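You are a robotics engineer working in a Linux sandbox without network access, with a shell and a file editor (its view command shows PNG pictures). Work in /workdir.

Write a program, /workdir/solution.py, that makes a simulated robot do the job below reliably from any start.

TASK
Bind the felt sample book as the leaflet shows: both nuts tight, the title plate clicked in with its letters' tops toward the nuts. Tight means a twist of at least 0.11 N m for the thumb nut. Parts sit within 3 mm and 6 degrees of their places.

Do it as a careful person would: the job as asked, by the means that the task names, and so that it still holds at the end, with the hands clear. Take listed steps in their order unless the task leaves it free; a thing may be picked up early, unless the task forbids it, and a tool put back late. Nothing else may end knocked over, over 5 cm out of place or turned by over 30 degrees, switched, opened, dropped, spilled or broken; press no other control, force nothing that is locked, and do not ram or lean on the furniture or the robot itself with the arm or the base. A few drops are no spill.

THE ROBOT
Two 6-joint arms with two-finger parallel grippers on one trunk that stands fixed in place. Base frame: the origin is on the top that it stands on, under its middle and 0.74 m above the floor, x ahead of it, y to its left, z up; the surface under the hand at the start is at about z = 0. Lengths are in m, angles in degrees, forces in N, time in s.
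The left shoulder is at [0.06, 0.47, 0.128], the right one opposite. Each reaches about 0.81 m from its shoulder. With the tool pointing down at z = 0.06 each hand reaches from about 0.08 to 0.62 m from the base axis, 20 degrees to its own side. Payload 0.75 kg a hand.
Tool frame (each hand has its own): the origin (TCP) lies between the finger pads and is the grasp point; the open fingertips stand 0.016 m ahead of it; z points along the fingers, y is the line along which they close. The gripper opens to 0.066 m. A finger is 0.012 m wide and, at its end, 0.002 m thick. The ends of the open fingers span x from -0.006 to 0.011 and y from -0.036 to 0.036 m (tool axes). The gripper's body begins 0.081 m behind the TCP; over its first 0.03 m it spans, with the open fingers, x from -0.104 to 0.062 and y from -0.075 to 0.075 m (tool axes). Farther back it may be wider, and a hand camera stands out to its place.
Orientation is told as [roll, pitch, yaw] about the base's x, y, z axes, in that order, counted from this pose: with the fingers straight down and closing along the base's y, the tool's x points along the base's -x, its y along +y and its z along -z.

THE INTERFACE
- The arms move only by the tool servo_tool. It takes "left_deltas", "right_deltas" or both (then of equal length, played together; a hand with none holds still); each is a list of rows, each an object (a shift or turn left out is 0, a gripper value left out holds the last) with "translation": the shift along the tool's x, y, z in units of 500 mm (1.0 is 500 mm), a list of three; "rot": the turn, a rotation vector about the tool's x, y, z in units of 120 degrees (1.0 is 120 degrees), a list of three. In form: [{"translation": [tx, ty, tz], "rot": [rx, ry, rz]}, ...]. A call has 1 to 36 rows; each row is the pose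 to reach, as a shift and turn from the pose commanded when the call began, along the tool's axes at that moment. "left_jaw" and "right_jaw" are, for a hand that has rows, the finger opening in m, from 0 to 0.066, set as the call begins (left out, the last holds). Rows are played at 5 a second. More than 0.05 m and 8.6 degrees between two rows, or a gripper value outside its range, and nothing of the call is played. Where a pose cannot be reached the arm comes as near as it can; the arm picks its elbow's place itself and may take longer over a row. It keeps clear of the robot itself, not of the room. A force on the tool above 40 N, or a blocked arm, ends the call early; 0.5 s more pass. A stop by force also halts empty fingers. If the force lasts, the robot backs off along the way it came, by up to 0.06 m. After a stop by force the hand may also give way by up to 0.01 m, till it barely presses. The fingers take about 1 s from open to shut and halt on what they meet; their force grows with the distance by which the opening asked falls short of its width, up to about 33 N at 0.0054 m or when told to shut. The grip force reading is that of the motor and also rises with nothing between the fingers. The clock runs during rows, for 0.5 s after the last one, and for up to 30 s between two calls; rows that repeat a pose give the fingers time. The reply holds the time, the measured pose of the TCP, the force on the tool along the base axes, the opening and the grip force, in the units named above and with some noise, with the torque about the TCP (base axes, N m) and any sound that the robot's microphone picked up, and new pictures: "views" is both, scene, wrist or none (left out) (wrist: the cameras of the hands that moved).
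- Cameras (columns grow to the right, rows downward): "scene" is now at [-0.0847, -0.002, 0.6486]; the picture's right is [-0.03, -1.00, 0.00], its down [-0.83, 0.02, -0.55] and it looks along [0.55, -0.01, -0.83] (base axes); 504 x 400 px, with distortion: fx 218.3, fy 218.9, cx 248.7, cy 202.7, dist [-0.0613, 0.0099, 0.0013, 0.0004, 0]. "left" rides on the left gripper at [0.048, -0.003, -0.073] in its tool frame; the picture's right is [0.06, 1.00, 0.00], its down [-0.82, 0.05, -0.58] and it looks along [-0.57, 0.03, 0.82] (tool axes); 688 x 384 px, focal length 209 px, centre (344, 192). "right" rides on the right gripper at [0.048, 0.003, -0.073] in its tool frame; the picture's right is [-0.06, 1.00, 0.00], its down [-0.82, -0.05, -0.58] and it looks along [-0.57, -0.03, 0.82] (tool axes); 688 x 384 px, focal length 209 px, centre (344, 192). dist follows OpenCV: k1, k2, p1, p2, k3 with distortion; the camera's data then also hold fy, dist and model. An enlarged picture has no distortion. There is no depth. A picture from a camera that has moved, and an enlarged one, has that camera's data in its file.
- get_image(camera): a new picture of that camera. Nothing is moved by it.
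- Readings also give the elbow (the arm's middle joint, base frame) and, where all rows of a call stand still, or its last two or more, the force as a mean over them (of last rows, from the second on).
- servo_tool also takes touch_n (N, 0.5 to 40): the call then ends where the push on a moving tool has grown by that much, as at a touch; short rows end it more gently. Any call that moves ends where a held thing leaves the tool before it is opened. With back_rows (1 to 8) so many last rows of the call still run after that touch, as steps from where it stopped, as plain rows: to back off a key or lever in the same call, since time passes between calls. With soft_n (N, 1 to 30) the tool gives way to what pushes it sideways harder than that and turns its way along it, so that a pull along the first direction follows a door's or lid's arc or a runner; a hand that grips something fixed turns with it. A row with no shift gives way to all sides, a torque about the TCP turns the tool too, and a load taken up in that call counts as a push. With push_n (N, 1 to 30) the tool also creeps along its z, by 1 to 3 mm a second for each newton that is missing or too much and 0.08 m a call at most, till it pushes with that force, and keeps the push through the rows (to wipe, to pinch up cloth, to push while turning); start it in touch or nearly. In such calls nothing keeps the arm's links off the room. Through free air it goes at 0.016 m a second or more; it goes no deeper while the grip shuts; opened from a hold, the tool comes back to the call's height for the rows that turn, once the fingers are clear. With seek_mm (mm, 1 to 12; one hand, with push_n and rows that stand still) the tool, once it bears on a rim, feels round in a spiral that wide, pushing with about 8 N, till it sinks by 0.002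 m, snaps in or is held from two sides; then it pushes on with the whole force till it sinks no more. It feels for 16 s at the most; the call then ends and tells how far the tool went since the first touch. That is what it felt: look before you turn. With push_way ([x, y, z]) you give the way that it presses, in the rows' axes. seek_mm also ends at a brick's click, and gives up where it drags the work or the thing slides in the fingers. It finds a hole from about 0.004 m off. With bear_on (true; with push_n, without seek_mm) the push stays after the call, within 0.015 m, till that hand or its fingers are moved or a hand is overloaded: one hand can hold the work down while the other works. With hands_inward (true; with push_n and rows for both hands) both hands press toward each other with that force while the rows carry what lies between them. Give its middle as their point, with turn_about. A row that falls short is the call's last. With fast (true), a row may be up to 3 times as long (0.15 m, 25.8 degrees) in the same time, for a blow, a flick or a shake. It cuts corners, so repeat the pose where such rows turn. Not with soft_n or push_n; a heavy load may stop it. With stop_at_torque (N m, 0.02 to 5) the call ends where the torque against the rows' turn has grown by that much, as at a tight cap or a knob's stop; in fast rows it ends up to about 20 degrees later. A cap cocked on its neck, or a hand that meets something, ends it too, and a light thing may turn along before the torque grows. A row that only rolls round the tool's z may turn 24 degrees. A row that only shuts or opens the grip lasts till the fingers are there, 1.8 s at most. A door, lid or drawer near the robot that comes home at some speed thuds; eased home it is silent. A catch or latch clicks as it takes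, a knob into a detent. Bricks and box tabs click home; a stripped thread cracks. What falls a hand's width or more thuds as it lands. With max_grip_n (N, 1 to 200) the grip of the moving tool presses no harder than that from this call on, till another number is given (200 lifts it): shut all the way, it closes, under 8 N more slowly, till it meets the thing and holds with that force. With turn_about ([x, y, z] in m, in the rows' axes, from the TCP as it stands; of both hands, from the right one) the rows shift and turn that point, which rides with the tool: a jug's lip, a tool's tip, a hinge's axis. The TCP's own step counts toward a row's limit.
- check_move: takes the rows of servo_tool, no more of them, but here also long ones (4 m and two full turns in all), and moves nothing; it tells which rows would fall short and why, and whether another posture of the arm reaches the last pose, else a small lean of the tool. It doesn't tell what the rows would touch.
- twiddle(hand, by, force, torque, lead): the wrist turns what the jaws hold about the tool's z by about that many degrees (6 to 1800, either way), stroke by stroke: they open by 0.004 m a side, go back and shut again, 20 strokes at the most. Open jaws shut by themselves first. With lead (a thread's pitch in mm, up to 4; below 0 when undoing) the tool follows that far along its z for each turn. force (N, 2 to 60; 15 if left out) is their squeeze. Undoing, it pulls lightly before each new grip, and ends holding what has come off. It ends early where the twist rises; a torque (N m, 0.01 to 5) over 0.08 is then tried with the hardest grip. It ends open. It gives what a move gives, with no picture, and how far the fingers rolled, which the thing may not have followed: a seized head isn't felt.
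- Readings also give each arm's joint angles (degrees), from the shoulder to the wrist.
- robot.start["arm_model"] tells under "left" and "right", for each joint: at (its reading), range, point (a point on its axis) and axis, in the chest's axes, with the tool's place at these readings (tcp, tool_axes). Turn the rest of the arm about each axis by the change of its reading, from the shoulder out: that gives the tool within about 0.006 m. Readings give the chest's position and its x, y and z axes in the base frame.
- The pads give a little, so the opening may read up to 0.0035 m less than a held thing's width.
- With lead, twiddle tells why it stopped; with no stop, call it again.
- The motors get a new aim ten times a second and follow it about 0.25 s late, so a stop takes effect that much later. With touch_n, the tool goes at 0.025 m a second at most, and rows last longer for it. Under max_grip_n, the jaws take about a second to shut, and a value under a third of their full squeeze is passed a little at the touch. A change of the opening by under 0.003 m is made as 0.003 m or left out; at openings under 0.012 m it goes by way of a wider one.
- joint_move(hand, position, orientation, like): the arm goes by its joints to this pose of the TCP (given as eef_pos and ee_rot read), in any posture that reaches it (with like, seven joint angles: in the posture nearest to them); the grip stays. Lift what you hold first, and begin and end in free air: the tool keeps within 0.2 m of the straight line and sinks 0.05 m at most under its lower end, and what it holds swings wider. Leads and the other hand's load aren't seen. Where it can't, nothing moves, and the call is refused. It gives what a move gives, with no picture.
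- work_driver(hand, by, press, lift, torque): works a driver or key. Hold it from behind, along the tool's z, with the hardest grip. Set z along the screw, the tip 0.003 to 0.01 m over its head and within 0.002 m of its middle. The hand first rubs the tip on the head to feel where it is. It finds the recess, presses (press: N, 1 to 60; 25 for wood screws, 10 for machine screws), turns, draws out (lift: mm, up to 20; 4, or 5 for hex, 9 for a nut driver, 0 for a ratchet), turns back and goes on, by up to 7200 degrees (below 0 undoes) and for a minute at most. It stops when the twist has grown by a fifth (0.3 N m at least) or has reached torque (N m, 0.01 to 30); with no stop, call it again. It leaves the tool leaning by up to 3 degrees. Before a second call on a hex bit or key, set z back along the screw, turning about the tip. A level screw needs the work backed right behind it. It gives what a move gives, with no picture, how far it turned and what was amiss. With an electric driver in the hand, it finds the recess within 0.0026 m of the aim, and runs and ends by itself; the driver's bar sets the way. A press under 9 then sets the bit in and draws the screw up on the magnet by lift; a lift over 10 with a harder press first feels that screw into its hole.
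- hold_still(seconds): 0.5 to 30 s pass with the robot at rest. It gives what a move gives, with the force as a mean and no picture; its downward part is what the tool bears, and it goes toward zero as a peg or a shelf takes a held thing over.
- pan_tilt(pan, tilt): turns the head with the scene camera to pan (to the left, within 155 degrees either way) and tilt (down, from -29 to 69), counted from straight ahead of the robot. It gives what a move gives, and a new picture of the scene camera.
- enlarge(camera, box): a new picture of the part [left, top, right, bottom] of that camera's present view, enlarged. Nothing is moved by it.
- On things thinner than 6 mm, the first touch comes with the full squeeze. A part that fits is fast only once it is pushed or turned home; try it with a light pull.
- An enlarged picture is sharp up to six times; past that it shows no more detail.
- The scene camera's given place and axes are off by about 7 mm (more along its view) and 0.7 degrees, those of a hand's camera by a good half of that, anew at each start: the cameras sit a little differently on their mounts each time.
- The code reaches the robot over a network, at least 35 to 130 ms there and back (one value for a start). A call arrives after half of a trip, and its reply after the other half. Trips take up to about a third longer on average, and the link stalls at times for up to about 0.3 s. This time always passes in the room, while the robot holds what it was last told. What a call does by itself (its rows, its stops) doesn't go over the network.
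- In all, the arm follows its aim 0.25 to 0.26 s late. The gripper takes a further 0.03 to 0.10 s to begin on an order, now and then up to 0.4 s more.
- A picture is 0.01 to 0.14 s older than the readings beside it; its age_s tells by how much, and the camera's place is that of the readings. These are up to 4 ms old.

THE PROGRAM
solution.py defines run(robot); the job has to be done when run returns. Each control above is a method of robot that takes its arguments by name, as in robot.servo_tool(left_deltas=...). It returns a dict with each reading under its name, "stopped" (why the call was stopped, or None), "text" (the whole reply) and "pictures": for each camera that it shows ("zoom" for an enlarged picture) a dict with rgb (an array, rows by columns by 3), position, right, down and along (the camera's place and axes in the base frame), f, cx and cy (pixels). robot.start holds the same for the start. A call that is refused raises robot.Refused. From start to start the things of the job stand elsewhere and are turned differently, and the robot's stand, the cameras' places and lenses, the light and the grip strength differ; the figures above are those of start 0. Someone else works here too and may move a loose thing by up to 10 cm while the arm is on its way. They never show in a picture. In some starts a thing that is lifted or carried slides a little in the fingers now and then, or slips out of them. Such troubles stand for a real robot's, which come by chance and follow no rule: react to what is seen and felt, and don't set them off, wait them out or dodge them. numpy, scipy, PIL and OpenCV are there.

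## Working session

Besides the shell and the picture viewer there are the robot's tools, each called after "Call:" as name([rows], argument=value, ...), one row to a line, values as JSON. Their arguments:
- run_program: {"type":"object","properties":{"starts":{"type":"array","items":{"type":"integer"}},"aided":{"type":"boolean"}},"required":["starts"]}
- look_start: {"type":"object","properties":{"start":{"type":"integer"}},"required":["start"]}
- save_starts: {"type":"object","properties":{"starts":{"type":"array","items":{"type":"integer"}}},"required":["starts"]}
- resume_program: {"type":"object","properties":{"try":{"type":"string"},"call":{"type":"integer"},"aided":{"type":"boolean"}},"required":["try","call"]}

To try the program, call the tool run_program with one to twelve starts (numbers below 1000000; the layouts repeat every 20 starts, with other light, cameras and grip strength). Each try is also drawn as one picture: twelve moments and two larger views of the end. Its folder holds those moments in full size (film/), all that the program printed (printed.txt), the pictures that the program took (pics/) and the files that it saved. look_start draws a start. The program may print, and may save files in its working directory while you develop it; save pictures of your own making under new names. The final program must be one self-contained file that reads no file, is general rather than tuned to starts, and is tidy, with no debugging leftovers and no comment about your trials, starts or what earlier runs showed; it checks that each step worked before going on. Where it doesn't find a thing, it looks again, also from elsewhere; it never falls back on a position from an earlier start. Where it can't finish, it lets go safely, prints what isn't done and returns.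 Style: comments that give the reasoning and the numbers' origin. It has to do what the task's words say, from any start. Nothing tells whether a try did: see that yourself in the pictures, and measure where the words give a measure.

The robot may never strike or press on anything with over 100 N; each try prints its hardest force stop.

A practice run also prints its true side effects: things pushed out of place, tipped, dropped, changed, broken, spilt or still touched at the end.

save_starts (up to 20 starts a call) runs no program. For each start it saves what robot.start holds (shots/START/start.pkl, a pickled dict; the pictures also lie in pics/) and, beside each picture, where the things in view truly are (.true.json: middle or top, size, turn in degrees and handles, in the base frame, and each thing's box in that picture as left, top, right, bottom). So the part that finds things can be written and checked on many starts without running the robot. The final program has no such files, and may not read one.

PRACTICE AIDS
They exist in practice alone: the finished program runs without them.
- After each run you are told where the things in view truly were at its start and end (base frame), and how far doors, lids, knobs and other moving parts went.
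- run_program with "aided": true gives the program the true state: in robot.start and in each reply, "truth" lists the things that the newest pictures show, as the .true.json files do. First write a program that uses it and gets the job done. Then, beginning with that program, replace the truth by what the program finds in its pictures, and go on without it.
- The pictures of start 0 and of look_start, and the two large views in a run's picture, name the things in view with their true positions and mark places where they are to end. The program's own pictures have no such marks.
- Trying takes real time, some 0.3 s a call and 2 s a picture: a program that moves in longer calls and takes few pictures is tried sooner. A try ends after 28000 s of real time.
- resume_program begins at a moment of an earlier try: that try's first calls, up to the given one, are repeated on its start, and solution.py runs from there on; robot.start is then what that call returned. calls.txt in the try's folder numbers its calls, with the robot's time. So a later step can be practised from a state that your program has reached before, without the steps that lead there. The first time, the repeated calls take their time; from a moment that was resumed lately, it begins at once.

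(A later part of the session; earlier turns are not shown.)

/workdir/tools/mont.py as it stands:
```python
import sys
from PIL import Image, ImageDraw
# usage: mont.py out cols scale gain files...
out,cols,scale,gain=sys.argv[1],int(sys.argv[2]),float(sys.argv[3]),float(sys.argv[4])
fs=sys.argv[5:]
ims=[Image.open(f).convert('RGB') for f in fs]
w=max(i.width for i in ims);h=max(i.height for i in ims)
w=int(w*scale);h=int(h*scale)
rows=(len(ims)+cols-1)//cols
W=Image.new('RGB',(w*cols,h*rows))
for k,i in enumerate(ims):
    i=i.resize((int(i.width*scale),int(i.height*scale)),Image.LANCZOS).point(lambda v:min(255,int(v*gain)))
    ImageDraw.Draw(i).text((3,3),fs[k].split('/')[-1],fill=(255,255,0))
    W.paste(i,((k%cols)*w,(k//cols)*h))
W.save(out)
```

```bash
cd /workdir && sed -n 380,720p src/d_job.py
```

```text
        part.T = arm.tool() @ arm.grip
        self.kit.disturb()
        was = self.kit.back.T, arm.grip
        found = part in self.look(arm, (part if part in self.kit.pages else self.kit.cover).corners()).found
        print("   back moved", gap(self.kit.back.T, was[0]) / leeway_of(1, 1), "grip", gap(arm.grip, was[1]) / leeway_of(1, 1))
        if not found:
            raise Setback("it is not in the fingers as it should be")

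    def offset(self, arm, place):
        """How far the held part is from a place in the back cover's axes."""
        return gap(arm.tool() @ arm.grip, self.kit.back.T @ place)

    def engage(self, arm, entry, beside, aligned, sink=-0.005, under=-0.002):
        """Lower the held part to `sink` above an entry (back cover's axes); it has to be seen `under` that height.

        It first waits `beside` the entry, where it does not hide it from the camera.
        """
        def over(height, aside=0):
            return self.kit.back.T @ pose(at=height * UP + aside) @ entry

        def show(what):
            print("  ", what, self.offset(arm, entry) / leeway_of(1, 1), arm.reply[f"{arm.side}_force"])

        self.travel(arm, over(0.015, beside) @ inverse(arm.grip))
        for _ in range(6):
            arm.move(over(0.007, beside) @ inverse(arm.grip), pace=8 * MM)
            self.look_at_held(arm)
            show("beside")
            arm.move(over(0.004) @ inverse(arm.grip), pace=8 * MM)
            arm.settle(over(0.0025), arm.grip, aligned, tries=25)
            show("aligned")
            for _ in range(3):  # a step down lands within about 1.5 mm
                arm.nudge(over(sink), arm.grip, aligned * [0.9, 0.9, 1.7, 2.5, 2, 0.9], touching=True)
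                show("engaged")
                if self.offset(arm, entry)[2] < sink + 0.0025:
                    break
            if self.offset(arm, entry)[2] < under:
                self.look_at_held(arm)
                show("seen")
                if self.offset(arm, entry)[2] < under:
                    return
            arm.move(raised(arm.tool(), 0.008), touching=True)
        raise Setback("it does not go on")

    def check_seat(self, part):
        """The part has to show in its seat, and the cover not 2 mm above it, where the posts widen."""
        self.kit.bind(part)
        if part is self.kit.cover:
            part.spread = at_least(part.spread, spread_of([0.1, 0.1, 3], [2, 2, 0.1]))
        view = self.look(self.working, self.kit.back.corners())
        share, off = presence(view, view.things, part), gap(part.T, self.kit.back.T @ part.seat)
        print("  lies", part in view.found, f"{share:.2f}", off / leeway_of(1, 1))
        if share < 0.6 or part is self.kit.cover and off[2] > 0.7 * MM:
            part.rides = None
            raise Setback("it does not lie in its seat")

    # ------------------------------------------------------------ the pages

    def add_page(self, page):
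        if self.kit.hangs(page) and not page.misses:  # a grip on it would tip the book
            page.misses = 1
            self.shove(page, apply(page.T, [0.003, 0, page.rise]), self.kit.back.T[:3, 0], -0.008 * UP)
            raise Setback("it hung on the posts")
        if self.kit.seated(page):  # it may have fallen into place
            with suppress(Setback):
                return self.check_seat(page)
        tips = pose(at=POST_TOP * UP)
        arm = self.take(page, raised(tips, 0.002))
        self.engage(arm, tips, np.array([-0.014, 0, 0]), leeway_of([0.45, 0.45, 1.2], [0.8, 1.5, 0.35]))
        self.slide_down(arm, page, tips)
        self.release(arm)
        self.check_seat(page)

    def slide_down(self, arm, page, tips):
        """The posts widen 10 mm below their tips, and a page that is off centre catches there.

        It is let go 2.5 mm above its seat, where the fingers are clear of the felt under it.
        """
        def below(depth):
            return self.kit.back.T @ pose(at=aside - depth * UP) @ tips

        def sinks(depth, enough):
            for _ in range(2):
                if -self.offset(arm, tips)[2] < enough:
                    arm.nudge(below(depth), arm.grip, straight, touching=True)
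                    show("ledge" if enough == past else "down")
            return -self.offset(arm, tips)[2] >= past

        def show(what):
            print("  ", what, self.offset(arm, tips) / leeway_of(1, 1), arm.reply[f"{arm.side}_force"])

        seat = POST_TOP - page.seat[2, 3]
        past, straight = min(0.012, seat - 0.0007), leeway_of([0.4, 0.4, 2], [2, 3, 0.3])
        for k in range(10):
            # The pictures may be half a millimetre off, so the later tries spiral out that far.
            aside = turn(UP * k * 137.5 * DEG)[0] * 0.25 * MM * np.sqrt(k)
            arm.settle(below(0.006), arm.grip, leeway_of([0.6, 0.6, 2.5], [1.2, 2, 0.45]), tries=8, touching=True)
            show("centred")
            if sinks(min(0.015, seat + 0.001), past):
                if -self.offset(arm, tips)[2] < seat - 0.007:
                    arm.move(below(seat - 0.0025) @ inverse(arm.grip), pace=4 * MM, touching=True)
                if sinks(seat - 0.0025, seat - 0.005):
                    return
            arm.nudge(below(0.006), arm.grip, straight, touching=True)
            self.look_at_held(arm)
        raise Setback("it catches on the posts")

    # ------------------------------------------------------------ the nuts

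    def spun(self, arm, tool):
        """The same tool pose at every heading, first with the wrist toward its shoulder."""
        handy = unit(np.cross(UP, tool[:3, 3] - arm.points[0]))
        facing = turn(UP * (np.arctan2(*handy[1::-1]) - np.arctan2(*tool[1::-1, 1])))
        return [spin @ facing for spin in SPINS]

    def turn_up(self, nut):
        """Turn a tipped nut upward as far as the hand may lean, and set it down in the open.

        That is 75 degrees at best: an upturned nut then falls on its side, and from there upright.
        """
        leans, plans = (0, 20, -20, 40, -35), []
        for arm, grip in self.nut_grips(nut, leans):
            if self.can_be(arm, nut.T @ grip, nut):
                for lean in leans:
                    rot = pointing(np.array([1.0, 0, 0]), lean * DEG) @ grip[:3, :3].T
                    plans.append((round(np.arccos(np.clip(rot[2, 2], -1, 1)) / (10 * DEG)), len(plans), arm, grip, rot))
        for *_, arm, grip, rot in sorted(plans):
            spot = apply(self.kit.board.T, [-0.02, arm.sign * 0.175, BOARD_TOP - (nut.shape() @ rot[2]).min()])
            for spin in self.spun(arm, pose(rot, spot) @ grip):
                tool = pose(spin @ rot, spot) @ grip
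                if self.can_be(arm, tool, nut):
                    self.pick(arm, nut, grip)
                    self.put_down(arm, tool @ inverse(grip) @ inverse(arm.grip))
                    raise Setback("it lay tipped and has been turned")
        raise Setback("no grip reaches it")

    def add_nut(self, nut):
        if not self.kit.seated(nut):
            self.start_nut(nut)
        self.check_seat(nut)
        self.checkpoint("nut on")
        self.tighten(nut)

    def start_nut(self, nut):
        """Stand a nut on the nearer free post."""
        if nut.T[2, 2] < np.cos(15 * DEG):
            self.turn_up(nut)
        taken = [np.sign(other.seat[1, 3]) for other in self.kit.nuts if other.rides is self.kit.back]
        tip = min((np.array([x * MM, y * MM, POST_TOP]) for x, y, _ in HOLES if np.sign(y) not in taken),
                  key=lambda tip: np.linalg.norm(apply(self.kit.back.T, tip) - nut.T[:3, 3]))

        def goals(arm, grip):
            at = apply(self.kit.back.T, tip)
            return [pose(spin, at) for spin in self.spun(arm, pose(at=at) @ grip)]

        plan = self.choose(nut, self.nut_grips(nut, (0, 15, 28, 40)), goals)
        if plan is None:
            raise Setback("no grip reaches it")
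        arm, grip, goal = plan
        entry = inverse(self.kit.back.T) @ goal
        nut.seat = raised(entry, -LEAD_IN)
        self.pick(arm, nut, grip)
        aside = -0.012 * unit(np.cross(UP, (entry @ grip)[:3, 1]))
        self.engage(arm, entry, aside, leeway_of([0.4, 0.4, 1.2], [1, 1, 10]))
        self.release(arm, rise=0.02)

    def tighten(self, nut):
        """Run a nut down in strokes of the last joint alone, so that the hand stays over the post."""
        def around(arm, roll):
            post = apply(self.kit.back.T @ nut.seat, 0.0035 * UP)  # the finger ends go just past the head
            q = arm.solve(pose(pointing(unit(np.cross(UP, post - arm.points[0])), 0), post), arm.easy)
            if q is None:
                raise Setback("no hand can stand upright over it")
            return np.r_[q[:5], roll]

        def look():
            self.kit.disturb()
            view = self.look(arm)
            if nut not in view.found and presence(view, view.things, nut) < 0.6:
                raise Setback("it is not on its post")
            nut.seat[2, 3] = (inverse(self.kit.back.T) @ nut.T)[2, 3]

        arm, friction, proofs = self.by_nearness(nut.T)[0], [], 0
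        self.travel(arm, raised(arm.tool(around(arm, STROKE)), 0.022), jaw=0.03)
        look()
        for k in range(6):  # an idle stroke shows the wrist's friction, and its axis in the pictures
            arm.roll(-STROKE / 3)
            friction.append(arm.twist())
            if k % 2:
                self.look(arm)
        print("   friction", np.array(friction), arm.errors[MOUNT] / leeway_of(1, 1))
        arm.roll(2 * STROKE)
        look()
        arm.move(arm.tool(around(arm, STROKE)), pace=8 * MM)
        for _ in range(45):  # it takes about ten strokes, and at times as many dry ones
            # Rolling shakes the other joints out of their friction, so the command is mended after it.
            goal = around(arm, STROKE)
            miss = gap(arm.tool(goal), arm.tool())[:3]
            aim = np.r_[(arm.aim + 0.7 * (goal - arm.q))[:5], STROKE]
            if np.linalg.norm(miss[:2]) > 2 * MM or abs(miss[2]) > 3 * MM:
                arm.play([aim])
                arm.roll(-STROKE)
                print("   dry", miss / MM)
            else:
                arm.play([aim], jaw=0)
                if arm.opening < nut.width - 4 * MM:
                    raise Setback("the fingers missed it")
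                twists, step, start = [0.0], 8 * DEG, arm.tool()
                arm.aim = aim + arm.bend(4)  # bearing down keeps the light book in its nest
                while arm.aim[5] > -STROKE and twists[-1] < TIGHT:
                    arm.roll(-step)
                    twists.append(arm.twist() - np.mean(friction))
                    step = (8 if max(twists[-3:]) > 0.07 else 33) * DEG
                    if np.any(np.abs(gap(arm.tool(), start)[:3] + 1.5 * MM * UP) > 2.5 * MM):
                        break
                print(f"   stroke nut {(nut.seat[2, 3] - POST_TOP) / MM:.1f} miss", miss / MM, "went", gap(arm.tool(), start)[:3] / MM, arm.opening, np.array(twists[1:]))
                arm.play([np.r_[aim[:5], arm.aim[5]]])
                arm.hold(1, jaw=0.027)
                nut.seat[2, 3] -= PITCH * (STROKE - arm.q[5]) / (2 * np.pi)
                # A hand that binds against the post can feign a rising twist, but not at once in a new grip.
                proofs += twists[-1] >= TIGHT and arm.aim[5] > STROKE - 55 * DEG
                if proofs == 2:
                    arm.move(raised(arm.tool(), 0.03), pace=8 * MM)
                    return look()
            arm.roll(STROKE - arm.aim[5])
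            look()
        raise Setback("it does not get tight")

    # ------------------------------------------------------------ the title plate

    def read_letters(self, plate):
        """Set the plate's x toward its letters' tops, which hold a sixth more ink than their feet (F, T, R)."""
        arm = self.hover(plate.T[:3, 3], 0.05)
        view = arm and self.look(arm, plate.corners())
        if not view or plate not in view.found:
            raise Setback("it is not where it was")
        face = np.array([[(x, y, 5.3) for y in np.arange(-26, 26, 0.25)] for x in np.arange(-8, 8.1, 0.25)]) * MM
        light = sample(view.rgb, view.project(apply(plate.T, face))).mean(-1)
        ink = np.mean(1 - light / light.max(0), axis=1)
        ink = ink[ink >= (ink.max() + ink.min()) / 2]
        print("  ink", ink.mean(), ink[-8:].mean() / ink[:8].mean())
        if ink.mean() < 0.2:  # the letters cover 0.4 of their band
            raise Setback("it lies face down")
        if ink[-8:].mean() < ink[:8].mean():
            plate.T = plate.T @ pose(turn(UP * np.pi))

    def add_plate(self, plate):
        if not (self.kit.seated(plate) and self.snapped()):
            self.read_letters(plate)
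            rim = raised(plate.seat, 0.002)
            arm = self.take(plate, rim)
            # It goes only 1 mm into its frame unpressed, too little to see: the click will tell.
            self.engage(arm, rim, 0.012 * UP, leeway_of([0.45, 0.45, 1.2], [1, 1.5, 0.6]), sink=-0.0015, under=0.0035)
            self.release(arm, rise=0.025)
            self.check_seat(plate)
            self.click_in(arm, plate)
        self.check_seat(plate)

    def snapped(self):
        return any("snap" in arm.heard for arm in self.arms)

    def click_in(self, arm, plate):
        """Press on the plate's middle with the fingers shut, harder and harder until it snaps."""
        rot = plate.T[:3, :3] @ pointing(np.array([arm.sign, 0.0, 0]), 0)
        tool = pose(rot, apply(plate.T, [0, 0, 0.0065]) - rot @ PAD)
        arm.move(raised(tool, 0.02), jaw=0)
        arm.move(raised(tool, 0.004), pace=6 * MM)
        arm.settle(raised(tool, 0.002), np.eye(4), leeway_of([1.2, 1.2, 1], 2))
        arm.nudge(raised(tool, -0.002), np.eye(4), leeway_of([1.2, 1.2, 1], 2), touching=True)
        for force in range(6, 24, 4):
            if not self.snapped():
                arm.press(force)
                print("  press", force, gap(arm.tool(), tool) / leeway_of(1, 1), arm.reply[f"{arm.side}_force"], arm.reply.get("heard"))
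        arm.press(0)
        arm.move(raised(tool, 0.025), pace=8 * MM, touching=True)
        arm.hold(2, jaw=0.045)
        self.kit.disturb()
        if not self.snapped():
            plate.rides = None
            raise Setback("it does not click")

    # ------------------------------------------------------------ the whole

    def withdraw(self):
        """After a setback: lay down what is still held, open, and rise."""
        arm = self.working
        if arm is None:
            return
        arm.hold(2)  # fingers that have lost their load shut meanwhile
        if arm.held and arm.opening > arm.held.width - 4 * MM:
            return self.put_down(arm, arm.taken_from)
        if arm.held:
            arm.held.T, arm.held = arm.tool() @ arm.grip, None
        arm.hold(2, jaw=min(WIDE_OPEN, arm.opening + 0.009))
        arm.move(raised(arm.tool(), 0.03), pace=8 * MM)

    def persist(self, step, part):
        """After each setback the part is sought anew, as it may have slipped or been moved."""
        for attempt in range(12):
            try:
                if attempt:
                    self.withdraw()
                    if part.rides is not self.kit.back:
                        part.lose()
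                if part.T is None:
                    self.find(part)
                if attempt and np.linalg.norm(gap(part.T, self.kit.back.T)[:3]) < 0.1:
                    self.nest_book()
                return step(part)
            except Setback as setback:
                print(f"{part.name}: {setback}")
        raise Setback(f"the {part.name} could not be put in place")


def run(robot):
    binder, left = Binder(robot), []
    try:
        binder.prepare()
        kit = binder.kit
        left = [(binder.add_page, page) for page in kit.pages] + [(binder.add_nut, nut) for nut in kit.nuts]
        left.append((binder.add_plate, kit.plate))
        while left:
            print("==", left[0][1].name)
            binder.persist(*left[0])
            binder.checkpoint(left[0][1].name)
            left.pop(0)
        print("The book is bound.")
    except Setback as setback:
        print(f"Stopped: {setback}. Not done:", ", ".join(part.name for _, part in left) or "the whole book")
        with suppress(Setback):
            binder.withdraw()
    if binder.working:
        with suppress(Setback):
            binder.park(binder.working)
```

```bash
cd /workdir && cat tools/tail.py tools/lk.py tools/sabotage.py tools/brief.sh tools/summ2.py tools/summ.py /tmp/x.py /tmp/x50.py; ls runs
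```

```text
# ---- development only
import pickle as _pickle, time as _time, traceback as _tb
np.set_printoptions(suppress=True, precision=2, linewidth=200)
_LOG, _LOOKS = [], []
def _overlay(view, E, S=1.5, gain=1.6):
    im = cv2.resize(np.clip(view.rgb * gain, 0, 255).astype('u1'), None, fx=S, fy=S, interpolation=cv2.INTER_LINEAR)
    for a, n, o, m, p in zip(E.pixels, E.normal, E.offsets, E.miss, E.peak):
        a = a + n * (o - m)
        pt = lambda q: tuple(np.round(((q + 0.5) * S - 0.5) * 16).astype(int))
        c = (255, 0, 0) if p < 0.7 else (0, 255, 255) if abs(m) < 0.5 else (255, 0, 255)
        cv2.circle(im, pt(a), 14, c, -1, cv2.LINE_AA, 4)
        if p >= 0.7: cv2.line(im, pt(a), pt(a + n * m * 4), c, 1, cv2.LINE_AA, 4)
    return im
def _note(self, arm, view, things, edges, blur):
    n = len(_LOOKS)
    print(f"  look {n} call {len(_LOG)} {arm.side} blur {blur:.1f} met {edges.met.mean():.2f} of {len(edges.met)}",
          *[f"{t.name}:{edges.met[edges.index == i].sum()}/{(edges.index == i).sum()}" for i, t in enumerate(things) if t is arm.held or t is self.kit.back or t in self.kit.nuts])
    cv2.imwrite(f"look{n:03d}.jpg", _overlay(view, edges)[..., ::-1], [cv2.IMWRITE_JPEG_QUALITY, 88])
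    _LOOKS.append(dict(call=len(_LOG), side=arm.side, q=arm.q, T=view.T, f=view.f, errors=arm.errors, eye=arm.eye, tool=arm.tool(), opening=arm.opening,
                       nuts=[t.T for t in self.kit.nuts], things={t.name: t.T for t in things}, held=arm.held and arm.held.name))
Binder.note = _note
class _Logged:
    def __init__(s, robot): s._r = robot; s.start = robot.start; s.Refused = robot.Refused
    def __getattr__(s, name):
        def call(**k):
            r = getattr(s._r, name)(**k)
            _LOG.append((name, k, {a: b for a, b in r.items() if a != "pictures"}))
            if r.get("stopped"): print("  STOPPED", len(_LOG), name, r["stopped"])
            return r
        return call
def _checkpoint(self, name):
    state = dict(self.__dict__); robot = state.pop("robot")
    for a in self.arms: a.robot = None; a.reply = {k: v for k, v in a.reply.items() if k != "pictures"}
    class P(_pickle.Pickler):
        def persistent_id(s, o): return o.__name__ if isinstance(o, type) and o.__name__ in ("Arm", "Kit", "Part", "Nut", "Thing", "Solid", "View") else None
    P(open(f"state{len(_LOG):04d}.pkl", "wb")).dump(state)
    for a in self.arms: a.robot = robot
    print("CHECKPOINT", len(_LOG), name)
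Binder.checkpoint = _checkpoint
def _restore(robot, path):
    class U(_pickle.Unpickler):
        def persistent_load(s, n): return globals()[n]
    b = Binder.__new__(Binder); b.__dict__.update(U(open(path, "rb")).load()); b.robot = robot
    for a in b.arms: a.robot = robot
    _LOG.extend([None] * int(path[-8:-4]))
    return b
_MOVES = []
_follow = Arm.follow
def _logged_follow(self, path, touching=False, **o):
    q0, trim = self.q, self.trim.copy()
    r = _follow(self, path, touching, **o)
    _MOVES.append((self.side, q0, np.array(path), self.q, trim, touching, self.chain(path[-1])[1][2], len(_LOG)))
    return r
Arm.follow = _logged_follow
_run = run
def run(robot):
    t = _time.time()
    try:
        _run(_Logged(robot))
    except Exception:
        print(_tb.format_exc()[-1500:])
    _pickle.dump(dict(log=_LOG, looks=_LOOKS, moves=_MOVES), open("log.pkl", "wb"))
    print("real", round(_time.time() - t), "cpu", round(_time.process_time()))
def _resume(robot, path, first, count=99, last=None, working=None, offset=None):
    b = _restore(robot, '/workdir/runs/' + path); old = b.kit; b.kit = kit = Kit(old.board.T)
    pairs = list(zip([kit.back, *kit.pages, kit.plate, *kit.nuts], [old.back, *old.pages, old.plate, *old.nuts]))
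    for n, o in pairs:
        if hasattr(o, 'home'): n.home = o.home
        n.T, n.spread, n.last, n.seat, n.rides = o.T, o.spread, o.last, o.seat, kit.back if o.rides is old.back else None
    if offset: _LOG.extend([None] * (offset - len(_LOG)))
    for a in b.arms:
        a.read(robot.start)
        if working: a.resync()
    if working: b.working = b.arms[working == 'right']
    left = [(b.add_page, p) for p in kit.pages] + [(b.add_nut, n) for n in kit.nuts] + [(b.add_plate, kit.plate)]
    if last is not None:
        left[first][1].lose(); left[first][1].last = np.array(last) * MM
    for step, part in left[first:first + count]:
        print("==", part.name); b.persist(step, part); b.checkpoint(part.name)
    b.park(b.working)
import sys,pickle,json,glob,os; sys.path[:0]=['.','tools']
import importlib.util
exec(''.join(open(f).read() for f in sorted(glob.glob('/workdir/src/*.py'))))
exec(open('/workdir/tools/tail.py').read().split('def _note')[0])
from PIL import Image
def picture(f):
    j=json.load(open(f[:-4]+'.json')); j['rgb']=np.array(Image.open(f).convert('RGB')); return j
def runlog(run): return pickle.load(open(f'/workdir/runs/{run}/log.pkl','rb'))
def show(ims,cols,scale=1,out='pics/m.png'):
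    while len(ims)%cols: ims.append(np.zeros_like(ims[0]))
    a=np.vstack([np.hstack(ims[i:i+cols]) for i in range(0,len(ims),cols)])
    Image.fromarray(cv2.resize(a,None,fx=scale,fy=scale,interpolation=cv2.INTER_AREA)).save(out)
overlay=_overlay
def views_of(run):
    L=runlog(run); fs=sorted(f for f in glob.glob(f'/workdir/runs/{run}/pics/*.png') if 'scene' not in f)
    fs=fs[len(fs)-len(L['looks']):]
    out=[]
    for f,l in zip(fs,L['looks']):
        v=View(picture(f),l['T']); assert abs(v.f-l['f'])<1e-6,(f,v.f,l['f'])
        kit=Kit(l['things']['board'])
        for t in kit.things(): t.T=l['things'].get(t.name,t.T)
        out.append((v,kit,Thing('fingers',finger_solids(l['opening']),l['things']['fingers']),l))
    return out
def shape(V,name,build,P,spread=None,levels=((2,4),(1,4),(1,4),(1,3))):
    keys=list(P); n=len(V); spread=spread_of(0.5,0.4) if spread is None else spread
    T0=[l['things'][name] for *_,l in V]
    for scale,reach in levels:
        rows=[];offs=[];ws=[];Es=[];so=build(P); ds=[build({**P,k:P[k]+0.01}) for k in keys]; ths=[]
        for vi,(v,kit,fg,l) in enumerate(V):
            things=kit.things()+[fg]; th=[t for t in things if t.name==name][0]; th.solids=so; ths.append(th); T=th.T
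            E=Edges(v,things,[things.index(th)],scale,reach); off,peak=E.peaks(np.zeros(len(E.index)))
            J=E.slopes(T[:3,3]); Jp=np.zeros((len(off),len(keys)))
            for j,s2 in enumerate(ds):
                for i,tag in enumerate(E.tags):
                    m,a,b=map(int,tag[:3]); c=(s2[m].corners-so[m].corners)/0.01
                    Jp[i,j]=J[i,:3]@T[:3,:3]@(c[a]*(1-tag[3])+c[b]*tag[3])
            A=np.zeros((len(off),6*n)); A[:,6*vi:6*vi+6]=J
            rows.append(np.hstack([A,Jp])); offs.append(off); ws.append(np.clip((peak-0.6)/0.2,0,1)); E.offsets,E.peak,E.miss=off,peak,off; Es.append(E)
        J,off,w0=np.vstack(rows),np.concatenate(offs),np.concatenate(ws); d=np.zeros(J.shape[1])
        pr=block_diag(*[np.linalg.inv(spread)]*n,np.eye(len(keys))*4)
        for it in range(8):
            w=w0/(1+((off-J@d)/scale/1.2)**2)/scale**2; H=J.T@(J*w[:,None])+pr
            d=np.linalg.solve(H,J.T@(w*off)+pr@np.r_[np.concatenate([gap(a,t.T) for a,t in zip(T0,ths)]),np.zeros(len(keys))])
        for i,t in enumerate(ths): t.T=nudged(t.T,d[6*i:6*i+6])
        P={k:P[k]+x for k,x in zip(keys,d[6*n:])}
    print(name,{k:round(float(x),2) for k,x in P.items()},np.sqrt(np.diag(np.linalg.inv(H)))[6*n:],'rms',np.median(np.abs(off)))
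    return [overlay(v[0],E,S=1) for v,E in zip(V,Es)]
def state(path):
    class U(pickle.Unpickler):
        def persistent_load(s, n): return globals()[n]
    b = Binder.__new__(Binder); b.__dict__.update(U(open('/workdir/runs/'+path, "rb")).load()); b.robot = None
    return b
def rebuild(run):
    """(view, kit, fingers, look) for each look, with pictures matched by call number."""
    L=runlog(run); fs=sorted(glob.glob(f'/workdir/runs/{run}/pics/*.png'),key=lambda f:int(os.path.basename(f).split('_')[0]))
    fs=[f for f in fs if 'scene' not in f]; fs=fs[len(fs)-len(L['looks']):]
    def get(i):
        l=L['looks'][i]; v=View(picture(fs[i]),l['T']); assert abs(v.f-l['f'])<1e-6
        kit=Kit(l['things']['board'])
        for t in kit.things(): t.T=l['things'].get(t.name)
        for t,T in zip(kit.nuts,l.get('nuts',[l['things'].get('thumb nut'),None])): t.T=T
        for p in kit.pages+[kit.plate]:
            if p.T is not None and p.name!=l['held'] and np.linalg.norm(gap(p.T,kit.back.T@p.seat)[:3])<0.003: p.rides=kit.back
        kit.disturb()
        return v,kit,Thing('fingers',finger_solids(l['opening']),l['things']['fingers'],rides=CAMERA),l
    return get,L
def replay(G,looks,name,place,hide=lambda kit:None,n=6):
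    """Offline recognise over logged looks."""
    get,L=G; ways=[]
    for i in looks:
        v,kit,fg,l=get(i); part=kit.nuts[0] if name=='nut' else [p for p in kit.pages+[kit.plate] if p.name==name][0]
        part.T=None; hide(kit); others=kit.things()+[fg]
        if not ways:
            for pl,yaw,_ in likely_places(v,others,part,place,kit.within)[:1]: ways=ways_to_lie(v,others,part,pl,yaw)
        t=time.process_time(); k=len(ways); ways=weigh(v,others,part,ways)
        print(' ',i,k,[(int(w),int(np.arccos(T[2,2])/DEG),int(np.arctan2(T[1,0],T[0,0])/DEG)) for w,T,_ in ways[:n]],ways and apply(ways[0][1],part.middle)/MM,f'{time.process_time()-t:.1f}s')
    return ways
import time
_play, _FUSE, _RNG = Arm.play, {}, []
def _dropping_play(self, aims, jaw=None, **o):
    part = self.held
    if not _RNG: _RNG.append(np.random.default_rng(int(abs(np.sum(self.robot.start["left_eef_pos"]) * 1e4 + self.robot.start["pictures"]["scene"]["rgb"].sum())) + _SEED))
    if part is not None:
        fuse = _FUSE.setdefault(id(part), int(_RNG[0].integers(3, 27)))
        if 0 <= fuse < len(aims):
            _FUSE[id(part)] = -1
            if fuse: _play(self, aims[:fuse], jaw, **o)
            _play(self, [self.aim] * 2, min(0.066, self.opening + 0.008))
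            _play(self, [self.aim], 0)
            print("  DROPPED", len(_LOG), part.name, (self.tool() @ self.grip)[:3, 3] / MM)
            raise Setback("dropped on purpose")
        _FUSE[id(part)] = fuse - len(aims) if fuse >= 0 else -1
    _play(self, aims, jaw, **o)
Arm.play = _dropping_play
_SEED = 0
grep -v "^  look\|cand\|back moved\|aligned\|engaged\|centred\|ledge" /workdir/runs/$1*/printed.txt | sed 's/ways \[\(([^)]*)\).*\] \[/ways \1 [/' | cut -c1-150
import sys,re,glob
for pat in sys.argv[1:]:
  for d in sorted(glob.glob(f'/workdir/runs/{pat}*')):
    t=open(d+'/printed.txt').read(); print('##',d.split('/')[-1])
    for part in t.split('\n== ')[1:]:
        name=part.split('\n')[0]; row=[name]; ways=None; n=0
        for l in part.split('\n')[1:]:
            if l.startswith('  ways'): ways=re.findall(r'\((-?\d+), (\d+)\)',l)[:1]+[[round(float(x)) for x in re.findall(r'\] \[(.*)\]',l)[0].split()]] if '(' in l else None; n+=1
            elif l.startswith('  look') or l.startswith('  cand'): continue
            else:
                if ways: row.append(f'seen{n}x{ways[0][0]}@{ways[0][1]}deg{ways[1]}'.replace(' ','')); ways=None; n=0
                if 'DROPPED' in l: row.append('DROP'+l.split()[1]+str([round(float(x)) for x in re.findall(r'\[(.*)\]',l)[0].split()]).replace(' ',''))
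                elif l.startswith('  lay out'): row.append('LAY')
                elif 'STOPPED' in l: row.append('STOP'+l.split()[1])
                elif l and not l.startswith(' ') and not l.startswith('CHECK') and 'purpose' not in l: row.append('!'+l.replace(name+': ','')[:60]+'!')
        c=lambda w:len(re.findall(r'\n +'+w,part))
        print('  ',*row,f"b{c('beside')}l{c('ledge')}"+(f" s{c('stroke')}d{c('dry')}" if 'nut' in name else ''))
import sys,re,glob
for pat in sys.argv[1:]:
  for d in sorted(glob.glob(f'/workdir/runs/{pat}*')):
    t=open(d+'/printed.txt').read(); print('##',d.split('/')[-1], re.findall(r'fingers.*',t)[:2] if '-v' in sys.argv else '')
    row=[]
    for part in t.split('\n== ')[1:]:
        name=part.split('\n')[0]; c=lambda w:len(re.findall(r'\n +'+w,part))
        s=f"{name[:8]}:{c('beside')}"+(f"/{c('ledge')}" if c('ledge')>1 else '')+(f" s{c('stroke')}d{c('dry')}" if 'nut' in name else '')
        row.append(s)
        for l in part.split('\n')[1:]:
            if l and not l.startswith(' ') and not l.startswith('CHECK') or 'STOPPED' in l: row.append('\n   !! '+l[:150]+'\n  ')
    print('  ',' | '.join(row))
def _run(robot):
    _resume(robot, '038_start36/state0057.pkl', 1, 1, last=(355,-20,13), working='left', offset=104)
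Binder.lay_out = lambda self, part: False
def _fresh(robot, offset):
    start = dict(robot.start); start['arm_model'] = _pickle.load(open('/workdir/shots/10/start.pkl', 'rb'))['arm_model']
    start['pictures'] = {c: robot.get_image(camera=c)['pictures'][c] for c in ('scene', 'left', 'right')}
    robot.start = start; _LOG.extend([None] * offset)
    b = Binder(robot); b.prepare(); b.checkpoint('prepared'); return b
def _run(robot):
    b = _fresh(robot, CALL); g = b.kit.pages[0]; g.lose(); g.last = np.array([0.305, 0.04, 0.02]); n = []
    def step(page):
        if not n: n.append(1); raise Setback('first')
        b.add_page(page)
    print('== green'); b.persist(step, g); b.park(b.working)
002_start0
003_start0
004_start0
005_start10
005_start4
005_start9
006_start0
007_start0
008_start0
009_start0
010_start0
011_start0
012_start0
013_start0
014_start0
015_start0
016_start0
017_start0
018_start0
019_start10
019_start4
020_start0
021_start0
022_start0
023_start0
024_start0
025_start0
026_start0
027_start0
028_start0
029_start0
030_start0
031_start0
032_start0
033_start1
033_start10
033_start2
033_start4
034_start15
034_start2
034_start6
034_start9
035_start23
035_start25
035_start27
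035_start28
035_start31
035_start32
036_start27
036_start28
036_start30
036_start32
037_start30
038_start33
038_start36
038_start50
039_start36
040_start36
041_start36
042_start36
043_start50
```

```bash
cd /workdir && sh tools/brief.sh 043; ls runs/043_start50 | head -80
```

```text
board [0.36 0.04 0.  ] [0. 0. 0.] 0.51608527
fingers 1.0 [ 47.32  -3.96 -87.77]
fingers 1.0 [ 52.62   3.48 -96.34]
  ways (107, 0) [394.   102.06  13.26]
  ways (69, 143) [515.59 -11.63  18.33]
  ways (114, 143) [514.53  -9.03  19.66]
CHECKPOINT 81 prepared
== green
  ways (178, 0) [319.16  36.71  17.6 ]
green leaf: first
  ways (183, 2) [318.79  36.6   18.39]
  nest [0.52 0.5  2.31 0.03 0.5  1.92 0.51 0.7  1.68 0.02 0.69 1.28]
  shoved back cover 0 0 [302.05 105.6   15.6 ] [ 0.  -1.7  0. ] [0.09 2.06 0.77] [-1.9, 1.9, 0.8]
  nest [ 0.98 -0.51  2.55  0.02 -0.51  2.15  0.97 -0.12  1.54  0.01 -0.13  1.14]
  shoved back cover 0 0 [330.77   1.38  15.44] [-1.98  0.    0.  ] [ 1.12  0.44 -1.63] [3.4, -5.2, -1.2]
  nest [-0.23  0.6   1.02  0.06  0.6   2.05 -0.25  0.49 -0.33  0.04  0.49  0.7 ]
  shoved back cover 0 0 [302.1  105.53  15.38] [ 0.  -1.6  0. ] [2.68 1.04 4.46] [-1.1, 2.3, 6.2]
  nest [-0.1   0.64  2.84  0.08  0.64  2.55 -0.16  0.56  0.39  0.03  0.56  0.11]
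  shoved back cover 0 0 [302.14 105.6   15.33] [ 0.   -1.64  0.  ] [2.62 1.03 2.57] [-0.6, 1.3, 3.7]
green leaf: it is not where it was
  ways (169, 3) [311.14  37.89  18.67]
  nest [  0.05  -1.71   6.69 -13.97  -2.43   5.48  -0.41   3.92   2.19 -14.44   3.2    0.98]
  nest [  0.04  -2.07   6.44 -15.07  -2.9    6.92  -0.52   4.05   1.38 -15.63   3.22   1.86]
  nest [  0.75  -2.78   5.23 -16.78  -3.9    5.53   0.14   4.32   1.05 -17.39   3.2    1.34]
  shoved back cover -28 0 [261.75  66.89  19.45] [18.39  0.    0.  ] [-15.61  -6.17  -2.01] [-5.8, 0.3, -1.0]
  nest [  1.01  -0.95   4.93 -10.23  -1.41   4.49   0.7    3.58   1.16 -10.54   3.13   0.72]
green leaf: it is not where it was
  ways (196, 3) [314.55  37.99  18.45]
  nest [  1.52  -1.76   3.8  -12.52  -2.48   3.82   1.13   3.92   0.6  -12.9    3.21   0.62]
  shoved back cover 0 15 [265.1   68.21  17.81] [13.9  0.   0. ] [-14.07  -6.36  -1.9 ] [-3.0, -5.3, 0.5]
  nest [  1.3   -2.01   3.24 -12.76  -2.74   4.72   0.98   3.71   1.44 -13.09   2.98   2.92]
  shoved back cover 0 15 [264.82  67.93  18.35] [14.09  0.    0.  ] [-12.45  -5.39   2.37] [-5.0, 2.0, 4.4]
  nest [  1.26  -2.03   3.   -12.7   -2.76   5.04   0.95   3.65   1.69 -13.     2.92   3.73]
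  shoved back cover 0 15 [264.84  67.9   18.53] [14.  0.  0.] [-10.22  -6.34   2.36] [-3.2, -1.9, 2.5]
  nest [  1.35  -1.97   3.05 -12.75  -2.7    3.36   1.05   3.75   2.44 -13.05   3.03   2.76]
  shoved back cover 0 15 [264.79  67.98  17.29] [14.05  0.    0.  ] [-13.66  -6.53  -0.36] [-3.6, -2.3, 0.1]
  lies True 0.95 [ 0.7   0.13 -0.84  0.01  0.93  0.01]
real 180 cpu 40
calls.txt
film
film.png
log.pkl
look000.jpg
look001.jpg
look002.jpg
look003.jpg
look004.jpg
look005.jpg
look006.jpg
look007.jpg
look008.jpg
look009.jpg
look010.jpg
look011.jpg
look012.jpg
look013.jpg
look014.jpg
look015.jpg
look016.jpg
look017.jpg
look018.jpg
look019.jpg
look020.jpg
look021.jpg
look022.jpg
look023.jpg
look024.jpg
look025.jpg
look026.jpg
look027.jpg
look028.jpg
look029.jpg
look030.jpg
look031.jpg
look032.jpg
look033.jpg
look034.jpg
look035.jpg
look036.jpg
look037.jpg
look038.jpg
look039.jpg
look040.jpg
pics
printed.txt
solution.py
state0081.pkl
```

```bash
cd /workdir && python tools/summ2.py 035 036; python tools/summ2.py 038
```

```text
## 035_start23
   green leaf b1l1
   spacer 1 b1l1
   blue leaf b1l1
   spacer 2 b1l1
   red leaf b1l1
   spacer 3 b1l1
   yellow leaf b1l1
   spacer 4 b1l1
   pink leaf b1l1
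   spacer 5 !it catches on the posts! seen1x122@1deg[354,332,21] b2l7
   front cover b1l1
   thumb nut seen1x59@0deg[366,-24,13] b1l0 s10d0
   thumb nut seen1x54@0deg[479,58,13] b1l0 s9d1
   title plate !The book is bound.! !real 1253 cpu 50! b1l0
## 035_start25
   green leaf b1l1
   spacer 1 b1l1
   blue leaf b1l1
   spacer 2 b1l1
   red leaf b1l2
   spacer 3 b2l1
   yellow leaf b1l1
   spacer 4 b3l1
   pink leaf b1l3
   spacer 5 b3l5
   front cover b1l1
   thumb nut seen1x61@0deg[466,-87,13] b1l0 s9d0
   thumb nut seen1x62@0deg[384,0,13] b1l0 s11d8
   title plate !The book is bound.! !real 1344 cpu 51! b2l0
## 035_start27
## 035_start28
   green leaf !it catches on the posts! seen1x203@0deg[302,177,20] b2l7
   spacer 1 b2l1
   blue leaf b1l1
   spacer 2 b1l1
   red leaf b2l1
   spacer 3 b1l1
   yellow leaf b1l1
   spacer 4 b1l1
   pink leaf STOP386 !stopped in row 5 (left hand): the held thing left the tool; ! seen1x206@0deg[396,177,20] b2l1
   spacer 5 b1l1
   front cover b1l1
   thumb nut seen1x57@0deg[439,-62,13] b1l0 s10d2
   thumb nut seen1x67@0deg[494,79,13] b1l0 s10d0
   title plate !it does not go on! seen2x93@0deg[472,-2,20] !it does not go on! seen2x97@1deg[472,-5,21] !it is not in the fingers as it should be! seen2x94@0deg[471,-4,21] !it does not go on! seen2x101@0deg[469,-3,20] !it is not in the fingers as it should be! seen2x96@1deg[466,-5,21] !it does not go on! !Stopped: the title plate could not be put in place. Not done! !real 3102 cpu 89! b26l0
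## 035_start31
   green leaf b1l1
   spacer 1 b1l1
   blue leaf b1l1
   spacer 2 b1l1
   red leaf b1l1
   spacer 3 b1l1
   yellow leaf b1l1
   spacer 4 b1l1
   pink leaf b1l1
   spacer 5 b1l2
   front cover STOP290 !stopped in row 11 (right hand): the held thing left the tool! seen1x13@7deg[322,-1,20] !no grip reaches it! seen1x44@30deg[312,-9,41] !it does not go on! seen1x51@29deg[311,-11,42] !it does not go on! seen13x121@29deg[346,-12,45] b13l1
   thumb nut seen1x56@0deg[403,-27,13] !it does not get tight! seen5x68@0deg[491,-40,13] !it does not go on! seen1x55@0deg[491,-39,13] !it does not go on! seen1x56@0deg[488,-39,13] !it does not go on! seen1x66@0deg[482,-41,13] !it does not go on! seen1x62@0deg[480,-39,13] !it does not go on! !Stopped: the thumb nut could not be put in place. Not done: ! !real 3185 cpu 137! b31l0 s10d14
## 035_start32
## 036_start27
   green leaf b1l1
   spacer 1 b1l1
   blue leaf b1l1
   spacer 2 b1l1
   red leaf b1l5
   spacer 3 b1l1
   yellow leaf b1l1
   spacer 4 b1l1
   pink leaf b1l1
   spacer 5 b1l1
   front cover b1l2
   thumb nut seen1x116@0deg[450,42,13] b2l0 s24d3
   thumb nut seen1x94@0deg[401,54,13] b1l0 s9d0
   title plate !The book is bound.! !real 1322 cpu 54! b1l0
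## 036_start28
   green leaf b1l1
   spacer 1 b3l1
   blue leaf b1l3
   spacer 2 b1l5
   red leaf b6l1
   spacer 3 b1l1
   yellow leaf b1l1
   spacer 4 b1l1
   pink leaf b2l1
   spacer 5 !it is not in the fingers as it should be! seen1x116@0deg[375,335,20] b2l5
   front cover b1l1
   thumb nut seen1x103@0deg[439,-62,13] !row 1 steps farther than a row can; nothing moved! seen1x108@0deg[438,-61,13] b2l0 s9d0
   thumb nut seen1x110@0deg[494,79,13] b1l0 s10d0
   title plate !The book is bound.! !real 1317 cpu 60! b1l0
## 036_start30
   green leaf b1l1
   spacer 1 b1l1
   blue leaf b1l1
   spacer 2 b1l2
   red leaf b1l7
   spacer 3 STOP181 !stopped in row 4 (left hand): the held thing left the tool; ! seen2x47@13deg[311,35,32] !no grip reaches it! seen2x43@13deg[311,33,31] !no grip reaches it! seen2x49@12deg[312,33,31] !no grip reaches it! seen2x42@13deg[311,38,32] !no grip reaches it! seen2x47@14deg[311,36,32] !no grip reaches it! !Stopped: the spacer 3 could not be put in place. Not done: s! !real 328 cpu 78! b1l0
## 036_start32
   green leaf b1l1
   spacer 1 b1l1
   blue leaf b1l1
   spacer 2 b1l1
   red leaf b1l1
   spacer 3 b1l1
   yellow leaf b1l1
   spacer 4 b1l1
   pink leaf STOP204 !stopped in row 9 (left hand): the held thing left the tool; ! seen1x197@18deg[353,93,34] b1l2
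   spacer 5 b1l1
   front cover b1l1
   thumb nut seen1x102@0deg[470,-81,13] b1l0 s10d1
   thumb nut seen1x104@0deg[430,45,13] b1l0 s9d1
   title plate !it is not in the fingers as it should be! seen3x107@0deg[458,-12,20] !The book is bound.! !real 1103 cpu 59! b2l0
## 038_start33
   green leaf DROP29[298,48,74] seen1x206@0deg[298,47,17] b1l2
   spacer 1 DROP73[269,340,76] seen2x158@0deg[268,340,20] b1l1
   blue leaf DROP115[315,5,59] seen1x164@1deg[315,5,23] b1l0
   spacer 2 DROP133[317,100,72] seen2x144@7deg[316,104,20] !it is not in the fingers as it should be! seen2x134@7deg[312,105,20] b1l1
   red leaf DROP206[300,3,61] seen1x192@0deg[300,5,27] !it is not in the fingers as it should be! seen1x181@0deg[304,7,27] b2l1
   spacer 3 DROP292[360,138,71] seen2x181@12deg[361,138,24] LAY seen1x86@0deg[446,180,20] b1l2
   yellow leaf DROP353[288,-170,78] seen1x201@0deg[287,-172,20] b1l1
   spacer 4 DROP395[302,5,63] seen2x151@2deg[301,4,37] !it is not in the fingers as it should be! seen2x157@0deg[297,4,37] !it is not in the fingers as it should be! seen2x155@0deg[295,5,37] b3l3
   pink leaf !it is not where it was! seen1x211@0deg[369,179,20] DROP522[317,6,51] seen1x155@1deg[316,4,38] b1l0
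   spacer 5 DROP539[347,-259,76] seen2x233@4deg[346,-260,22] !it is not in the fingers as it should be! seen2x228@3deg[346,-261,22] b3l1
   front cover DROP637[301,3,68] seen1x169@0deg[300,3,41] LAY seen1x171@0deg[287,176,20] b1l1
   thumb nut seen1x92@0deg[354,-17,13] DROP706[321,-26,62] seen1x102@0deg[471,72,13] b2l0 s10d0
   thumb nut seen2x63@0deg[319,-24,45] DROP893[316,-35,58] STOP895 !stopped in row 3 (right hand): the held thing left the tool;! seen2x101@1deg[316,-36,50] b1l0 s10d2
   title plate DROP1082[289,9,52] seen2x94@0deg[289,9,47] !The book is bound.! !real 1621 cpu 220! b2l0
## 038_start36
   green leaf DROP28[318,-19,62] seen1x206@0deg[320,-20,17] b2l1
   spacer 1 DROP70[335,-22,57] seen2x153@16deg[353,-21,15] LAY !the fingers missed it! seen2x148@0deg[355,-20,13] !no grip reaches it! seen2x156@0deg[355,-20,13] !no grip reaches it! seen1x92@0deg[355,-22,13] !no grip reaches it! seen2x143@2deg[354,-22,14] LAY !the fingers missed it! !Stopped: the spacer 1 could not be put in place. Not done: s! !real 167 cpu 43! b1l0
## 038_start50
   green leaf DROP30[322,36,56] seen1x169@35deg[320,36,49] !the fingers missed it! seen1x180@2deg[319,37,19] !the fingers missed it! seen1x185@2deg[319,37,19] !the fingers missed it! seen1x184@2deg[319,37,19] !the fingers missed it! seen1x178@2deg[318,37,18] !the fingers missed it! !Stopped: the green leaf could not be put in place. Not done:! !real 125 cpu 30! b1l0
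```

```bash
cd /workdir && grep -n "look\|nest\|shoved" runs/043_start50/printed.txt | cut -c1-140 | sed -n 10,60p; python tools/mont.py pics/m.png 3 0.62 1 runs/043_start50/look0{14,15,16,17,18,19,20,21,22,23,24,25}.jpg
```

```text
20:  look 9 call 84 left blur 1.0 met 0.90 of 569 back cover:26/84 thumb nut:24/25 thumb nut:0/0
22:  look 10 call 86 left blur 0.9 met 0.90 of 517 back cover:36/85 thumb nut:40/40 thumb nut:0/0
25:  look 11 call 91 left blur 0.9 met 0.89 of 558 back cover:29/85 thumb nut:26/28 thumb nut:0/0
27:  look 12 call 93 left blur 0.9 met 0.93 of 480 back cover:35/69 thumb nut:38/38 thumb nut:0/0
29:  look 13 call 95 left blur 0.9 met 0.93 of 666 back cover:57/99 thumb nut:56/56 thumb nut:0/0
30:  nest [0.52 0.5  2.31 0.03 0.5  1.92 0.51 0.7  1.68 0.02 0.69 1.28]
31:  look 14 call 97 left blur 1.9 met 0.80 of 387 back cover:55/122 thumb nut:0/0 thumb nut:0/0
32:  shoved back cover 0 0 [302.05 105.6   15.6 ] [ 0.  -1.7  0. ] [0.09 2.06 0.77] [-1.9, 1.9, 0.8]
33:  look 15 call 108 left blur 1.8 met 0.91 of 705 back cover:73/135 thumb nut:58/59 thumb nut:0/0
34:  nest [ 0.98 -0.51  2.55  0.02 -0.51  2.15  0.97 -0.12  1.54  0.01 -0.13  1.14]
35:  look 16 call 110 left blur 1.4 met 0.96 of 341 back cover:39/42 thumb nut:0/0 thumb nut:5/6
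36:  shoved back cover 0 0 [330.77   1.38  15.44] [-1.98  0.    0.  ] [ 1.12  0.44 -1.63] [3.4, -5.2, -1.2]
37:  look 17 call 123 left blur 1.4 met 0.42 of 714 back cover:20/140 thumb nut:59/59 thumb nut:0/0
38:  nest [-0.23  0.6   1.02  0.06  0.6   2.05 -0.25  0.49 -0.33  0.04  0.49  0.7 ]
39:  look 18 call 125 left blur 1.1 met 0.41 of 364 back cover:5/111 thumb nut:0/0 thumb nut:0/0
40:  shoved back cover 0 0 [302.1  105.53  15.38] [ 0.  -1.6  0. ] [2.68 1.04 4.46] [-1.1, 2.3, 6.2]
41:  look 19 call 138 left blur 1.6 met 0.42 of 744 back cover:25/160 thumb nut:57/58 thumb nut:0/0
42:  nest [-0.1   0.64  2.84  0.08  0.64  2.55 -0.16  0.56  0.39  0.03  0.56  0.11]
43:  look 20 call 140 left blur 1.0 met 0.64 of 274 back cover:29/64 thumb nut:0/0 thumb nut:0/0
44:  shoved back cover 0 0 [302.14 105.6   15.33] [ 0.   -1.64  0.  ] [2.62 1.03 2.57] [-0.6, 1.3, 3.7]
45:  look 21 call 153 left blur 1.0 met 0.57 of 637 back cover:15/83 thumb nut:25/25 thumb nut:0/0
47:  look 22 call 158 left blur 0.8 met 0.88 of 546 back cover:18/80 thumb nut:27/28 thumb nut:0/0
49:  look 23 call 160 left blur 0.8 met 0.84 of 528 back cover:36/114 thumb nut:40/40 thumb nut:0/0
51:  look 24 call 162 left blur 0.9 met 0.89 of 604 back cover:41/95 thumb nut:57/57 thumb nut:0/0
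52:  nest [  0.05  -1.71   6.69 -13.97  -2.43   5.48  -0.41   3.92   2.19 -14.44   3.2    0.98]
53:  look 25 call 164 left blur 0.6 met 0.89 of 633 back cover:64/121 thumb nut:58/58 thumb nut:0/0
54:  nest [  0.04  -2.07   6.44 -15.07  -2.9    6.92  -0.52   4.05   1.38 -15.63   3.22   1.86]
55:  look 26 call 166 left blur 0.5 met 0.92 of 647 back cover:95/140 thumb nut:57/57 thumb nut:0/0
56:  nest [  0.75  -2.78   5.23 -16.78  -3.9    5.53   0.14   4.32   1.05 -17.39   3.2    1.34]
57:  look 27 call 168 left blur 1.2 met 0.70 of 332 back cover:43/69 thumb nut:22/29 thumb nut:1/2
58:  shoved back cover -28 0 [261.75  66.89  19.45] [18.39  0.    0.  ] [-15.61  -6.17  -2.01] [-5.8, 0.3, -1.0]
59:  look 28 call 174 left blur 1.6 met 0.55 of 667 back cover:50/106 thumb nut:56/56 thumb nut:0/0
60:  nest [  1.01  -0.95   4.93 -10.23  -1.41   4.49   0.7    3.58   1.16 -10.54   3.13   0.72]
61:  look 29 call 176 left blur 0.7 met 0.65 of 595 back cover:38/79 thumb nut:82/88 thumb nut:0/0
63:  look 30 call 181 left blur 0.8 met 0.91 of 552 back cover:35/79 thumb nut:24/25 thumb nut:0/0
65:  look 31 call 183 left blur 0.8 met 0.91 of 505 back cover:62/103 thumb nut:40/40 thumb nut:0/0
67:  look 32 call 185 left blur 0.9 met 0.98 of 646 back cover:93/101 thumb nut:54/55 thumb nut:0/0
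68:  nest [  1.52  -1.76   3.8  -12.52  -2.48   3.82   1.13   3.92   0.6  -12.9    3.21   0.62]
69:  look 33 call 187 left blur 0.9 met 0.97 of 261 back cover:37/38 thumb nut:6/13 thumb nut:0/0
70:  shoved back cover 0 15 [265.1   68.21  17.81] [13.9  0.   0. ] [-14.07  -6.36  -1.9 ] [-3.0, -5.3, 0.5]
71:  look 34 call 193 left blur 1.2 met 0.96 of 670 back cover:132/153 thumb nut:55/56 thumb nut:0/0
72:  nest [  1.3   -2.01   3.24 -12.76  -2.74   4.72   0.98   3.71   1.44 -13.09   2.98   2.92]
73:  look 35 call 195 left blur 0.8 met 0.97 of 304 back cover:70/72 thumb nut:14/21 thumb nut:0/0
74:  shoved back cover 0 15 [264.82  67.93  18.35] [14.09  0.    0.  ] [-12.45  -5.39   2.37] [-5.0, 2.0, 4.4]
75:  look 36 call 202 left blur 1.2 met 0.95 of 680 back cover:130/154 thumb nut:56/56 thumb nut:0/0
76:  nest [  1.26  -2.03   3.   -12.7   -2.76   5.04   0.95   3.65   1.69 -13.     2.92   3.73]
77:  look 37 call 204 left blur 0.8 met 0.97 of 286 back cover:69/71 thumb nut:10/16 thumb nut:0/0
78:  shoved back cover 0 15 [264.84  67.9   18.53] [14.  0.  0.] [-10.22  -6.34   2.36] [-3.2, -1.9, 2.5]
79:  look 38 call 210 left blur 1.2 met 0.87 of 621 back cover:83/159 thumb nut:56/56 thumb nut:0/0
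80:  nest [  1.35  -1.97   3.05 -12.75  -2.7    3.36   1.05   3.75   2.44 -13.05   3.03   2.76]
81:  look 39 call 212 left blur 0.8 met 0.98 of 292 back cover:72/72 thumb nut:9/15 thumb nut:0/0
```

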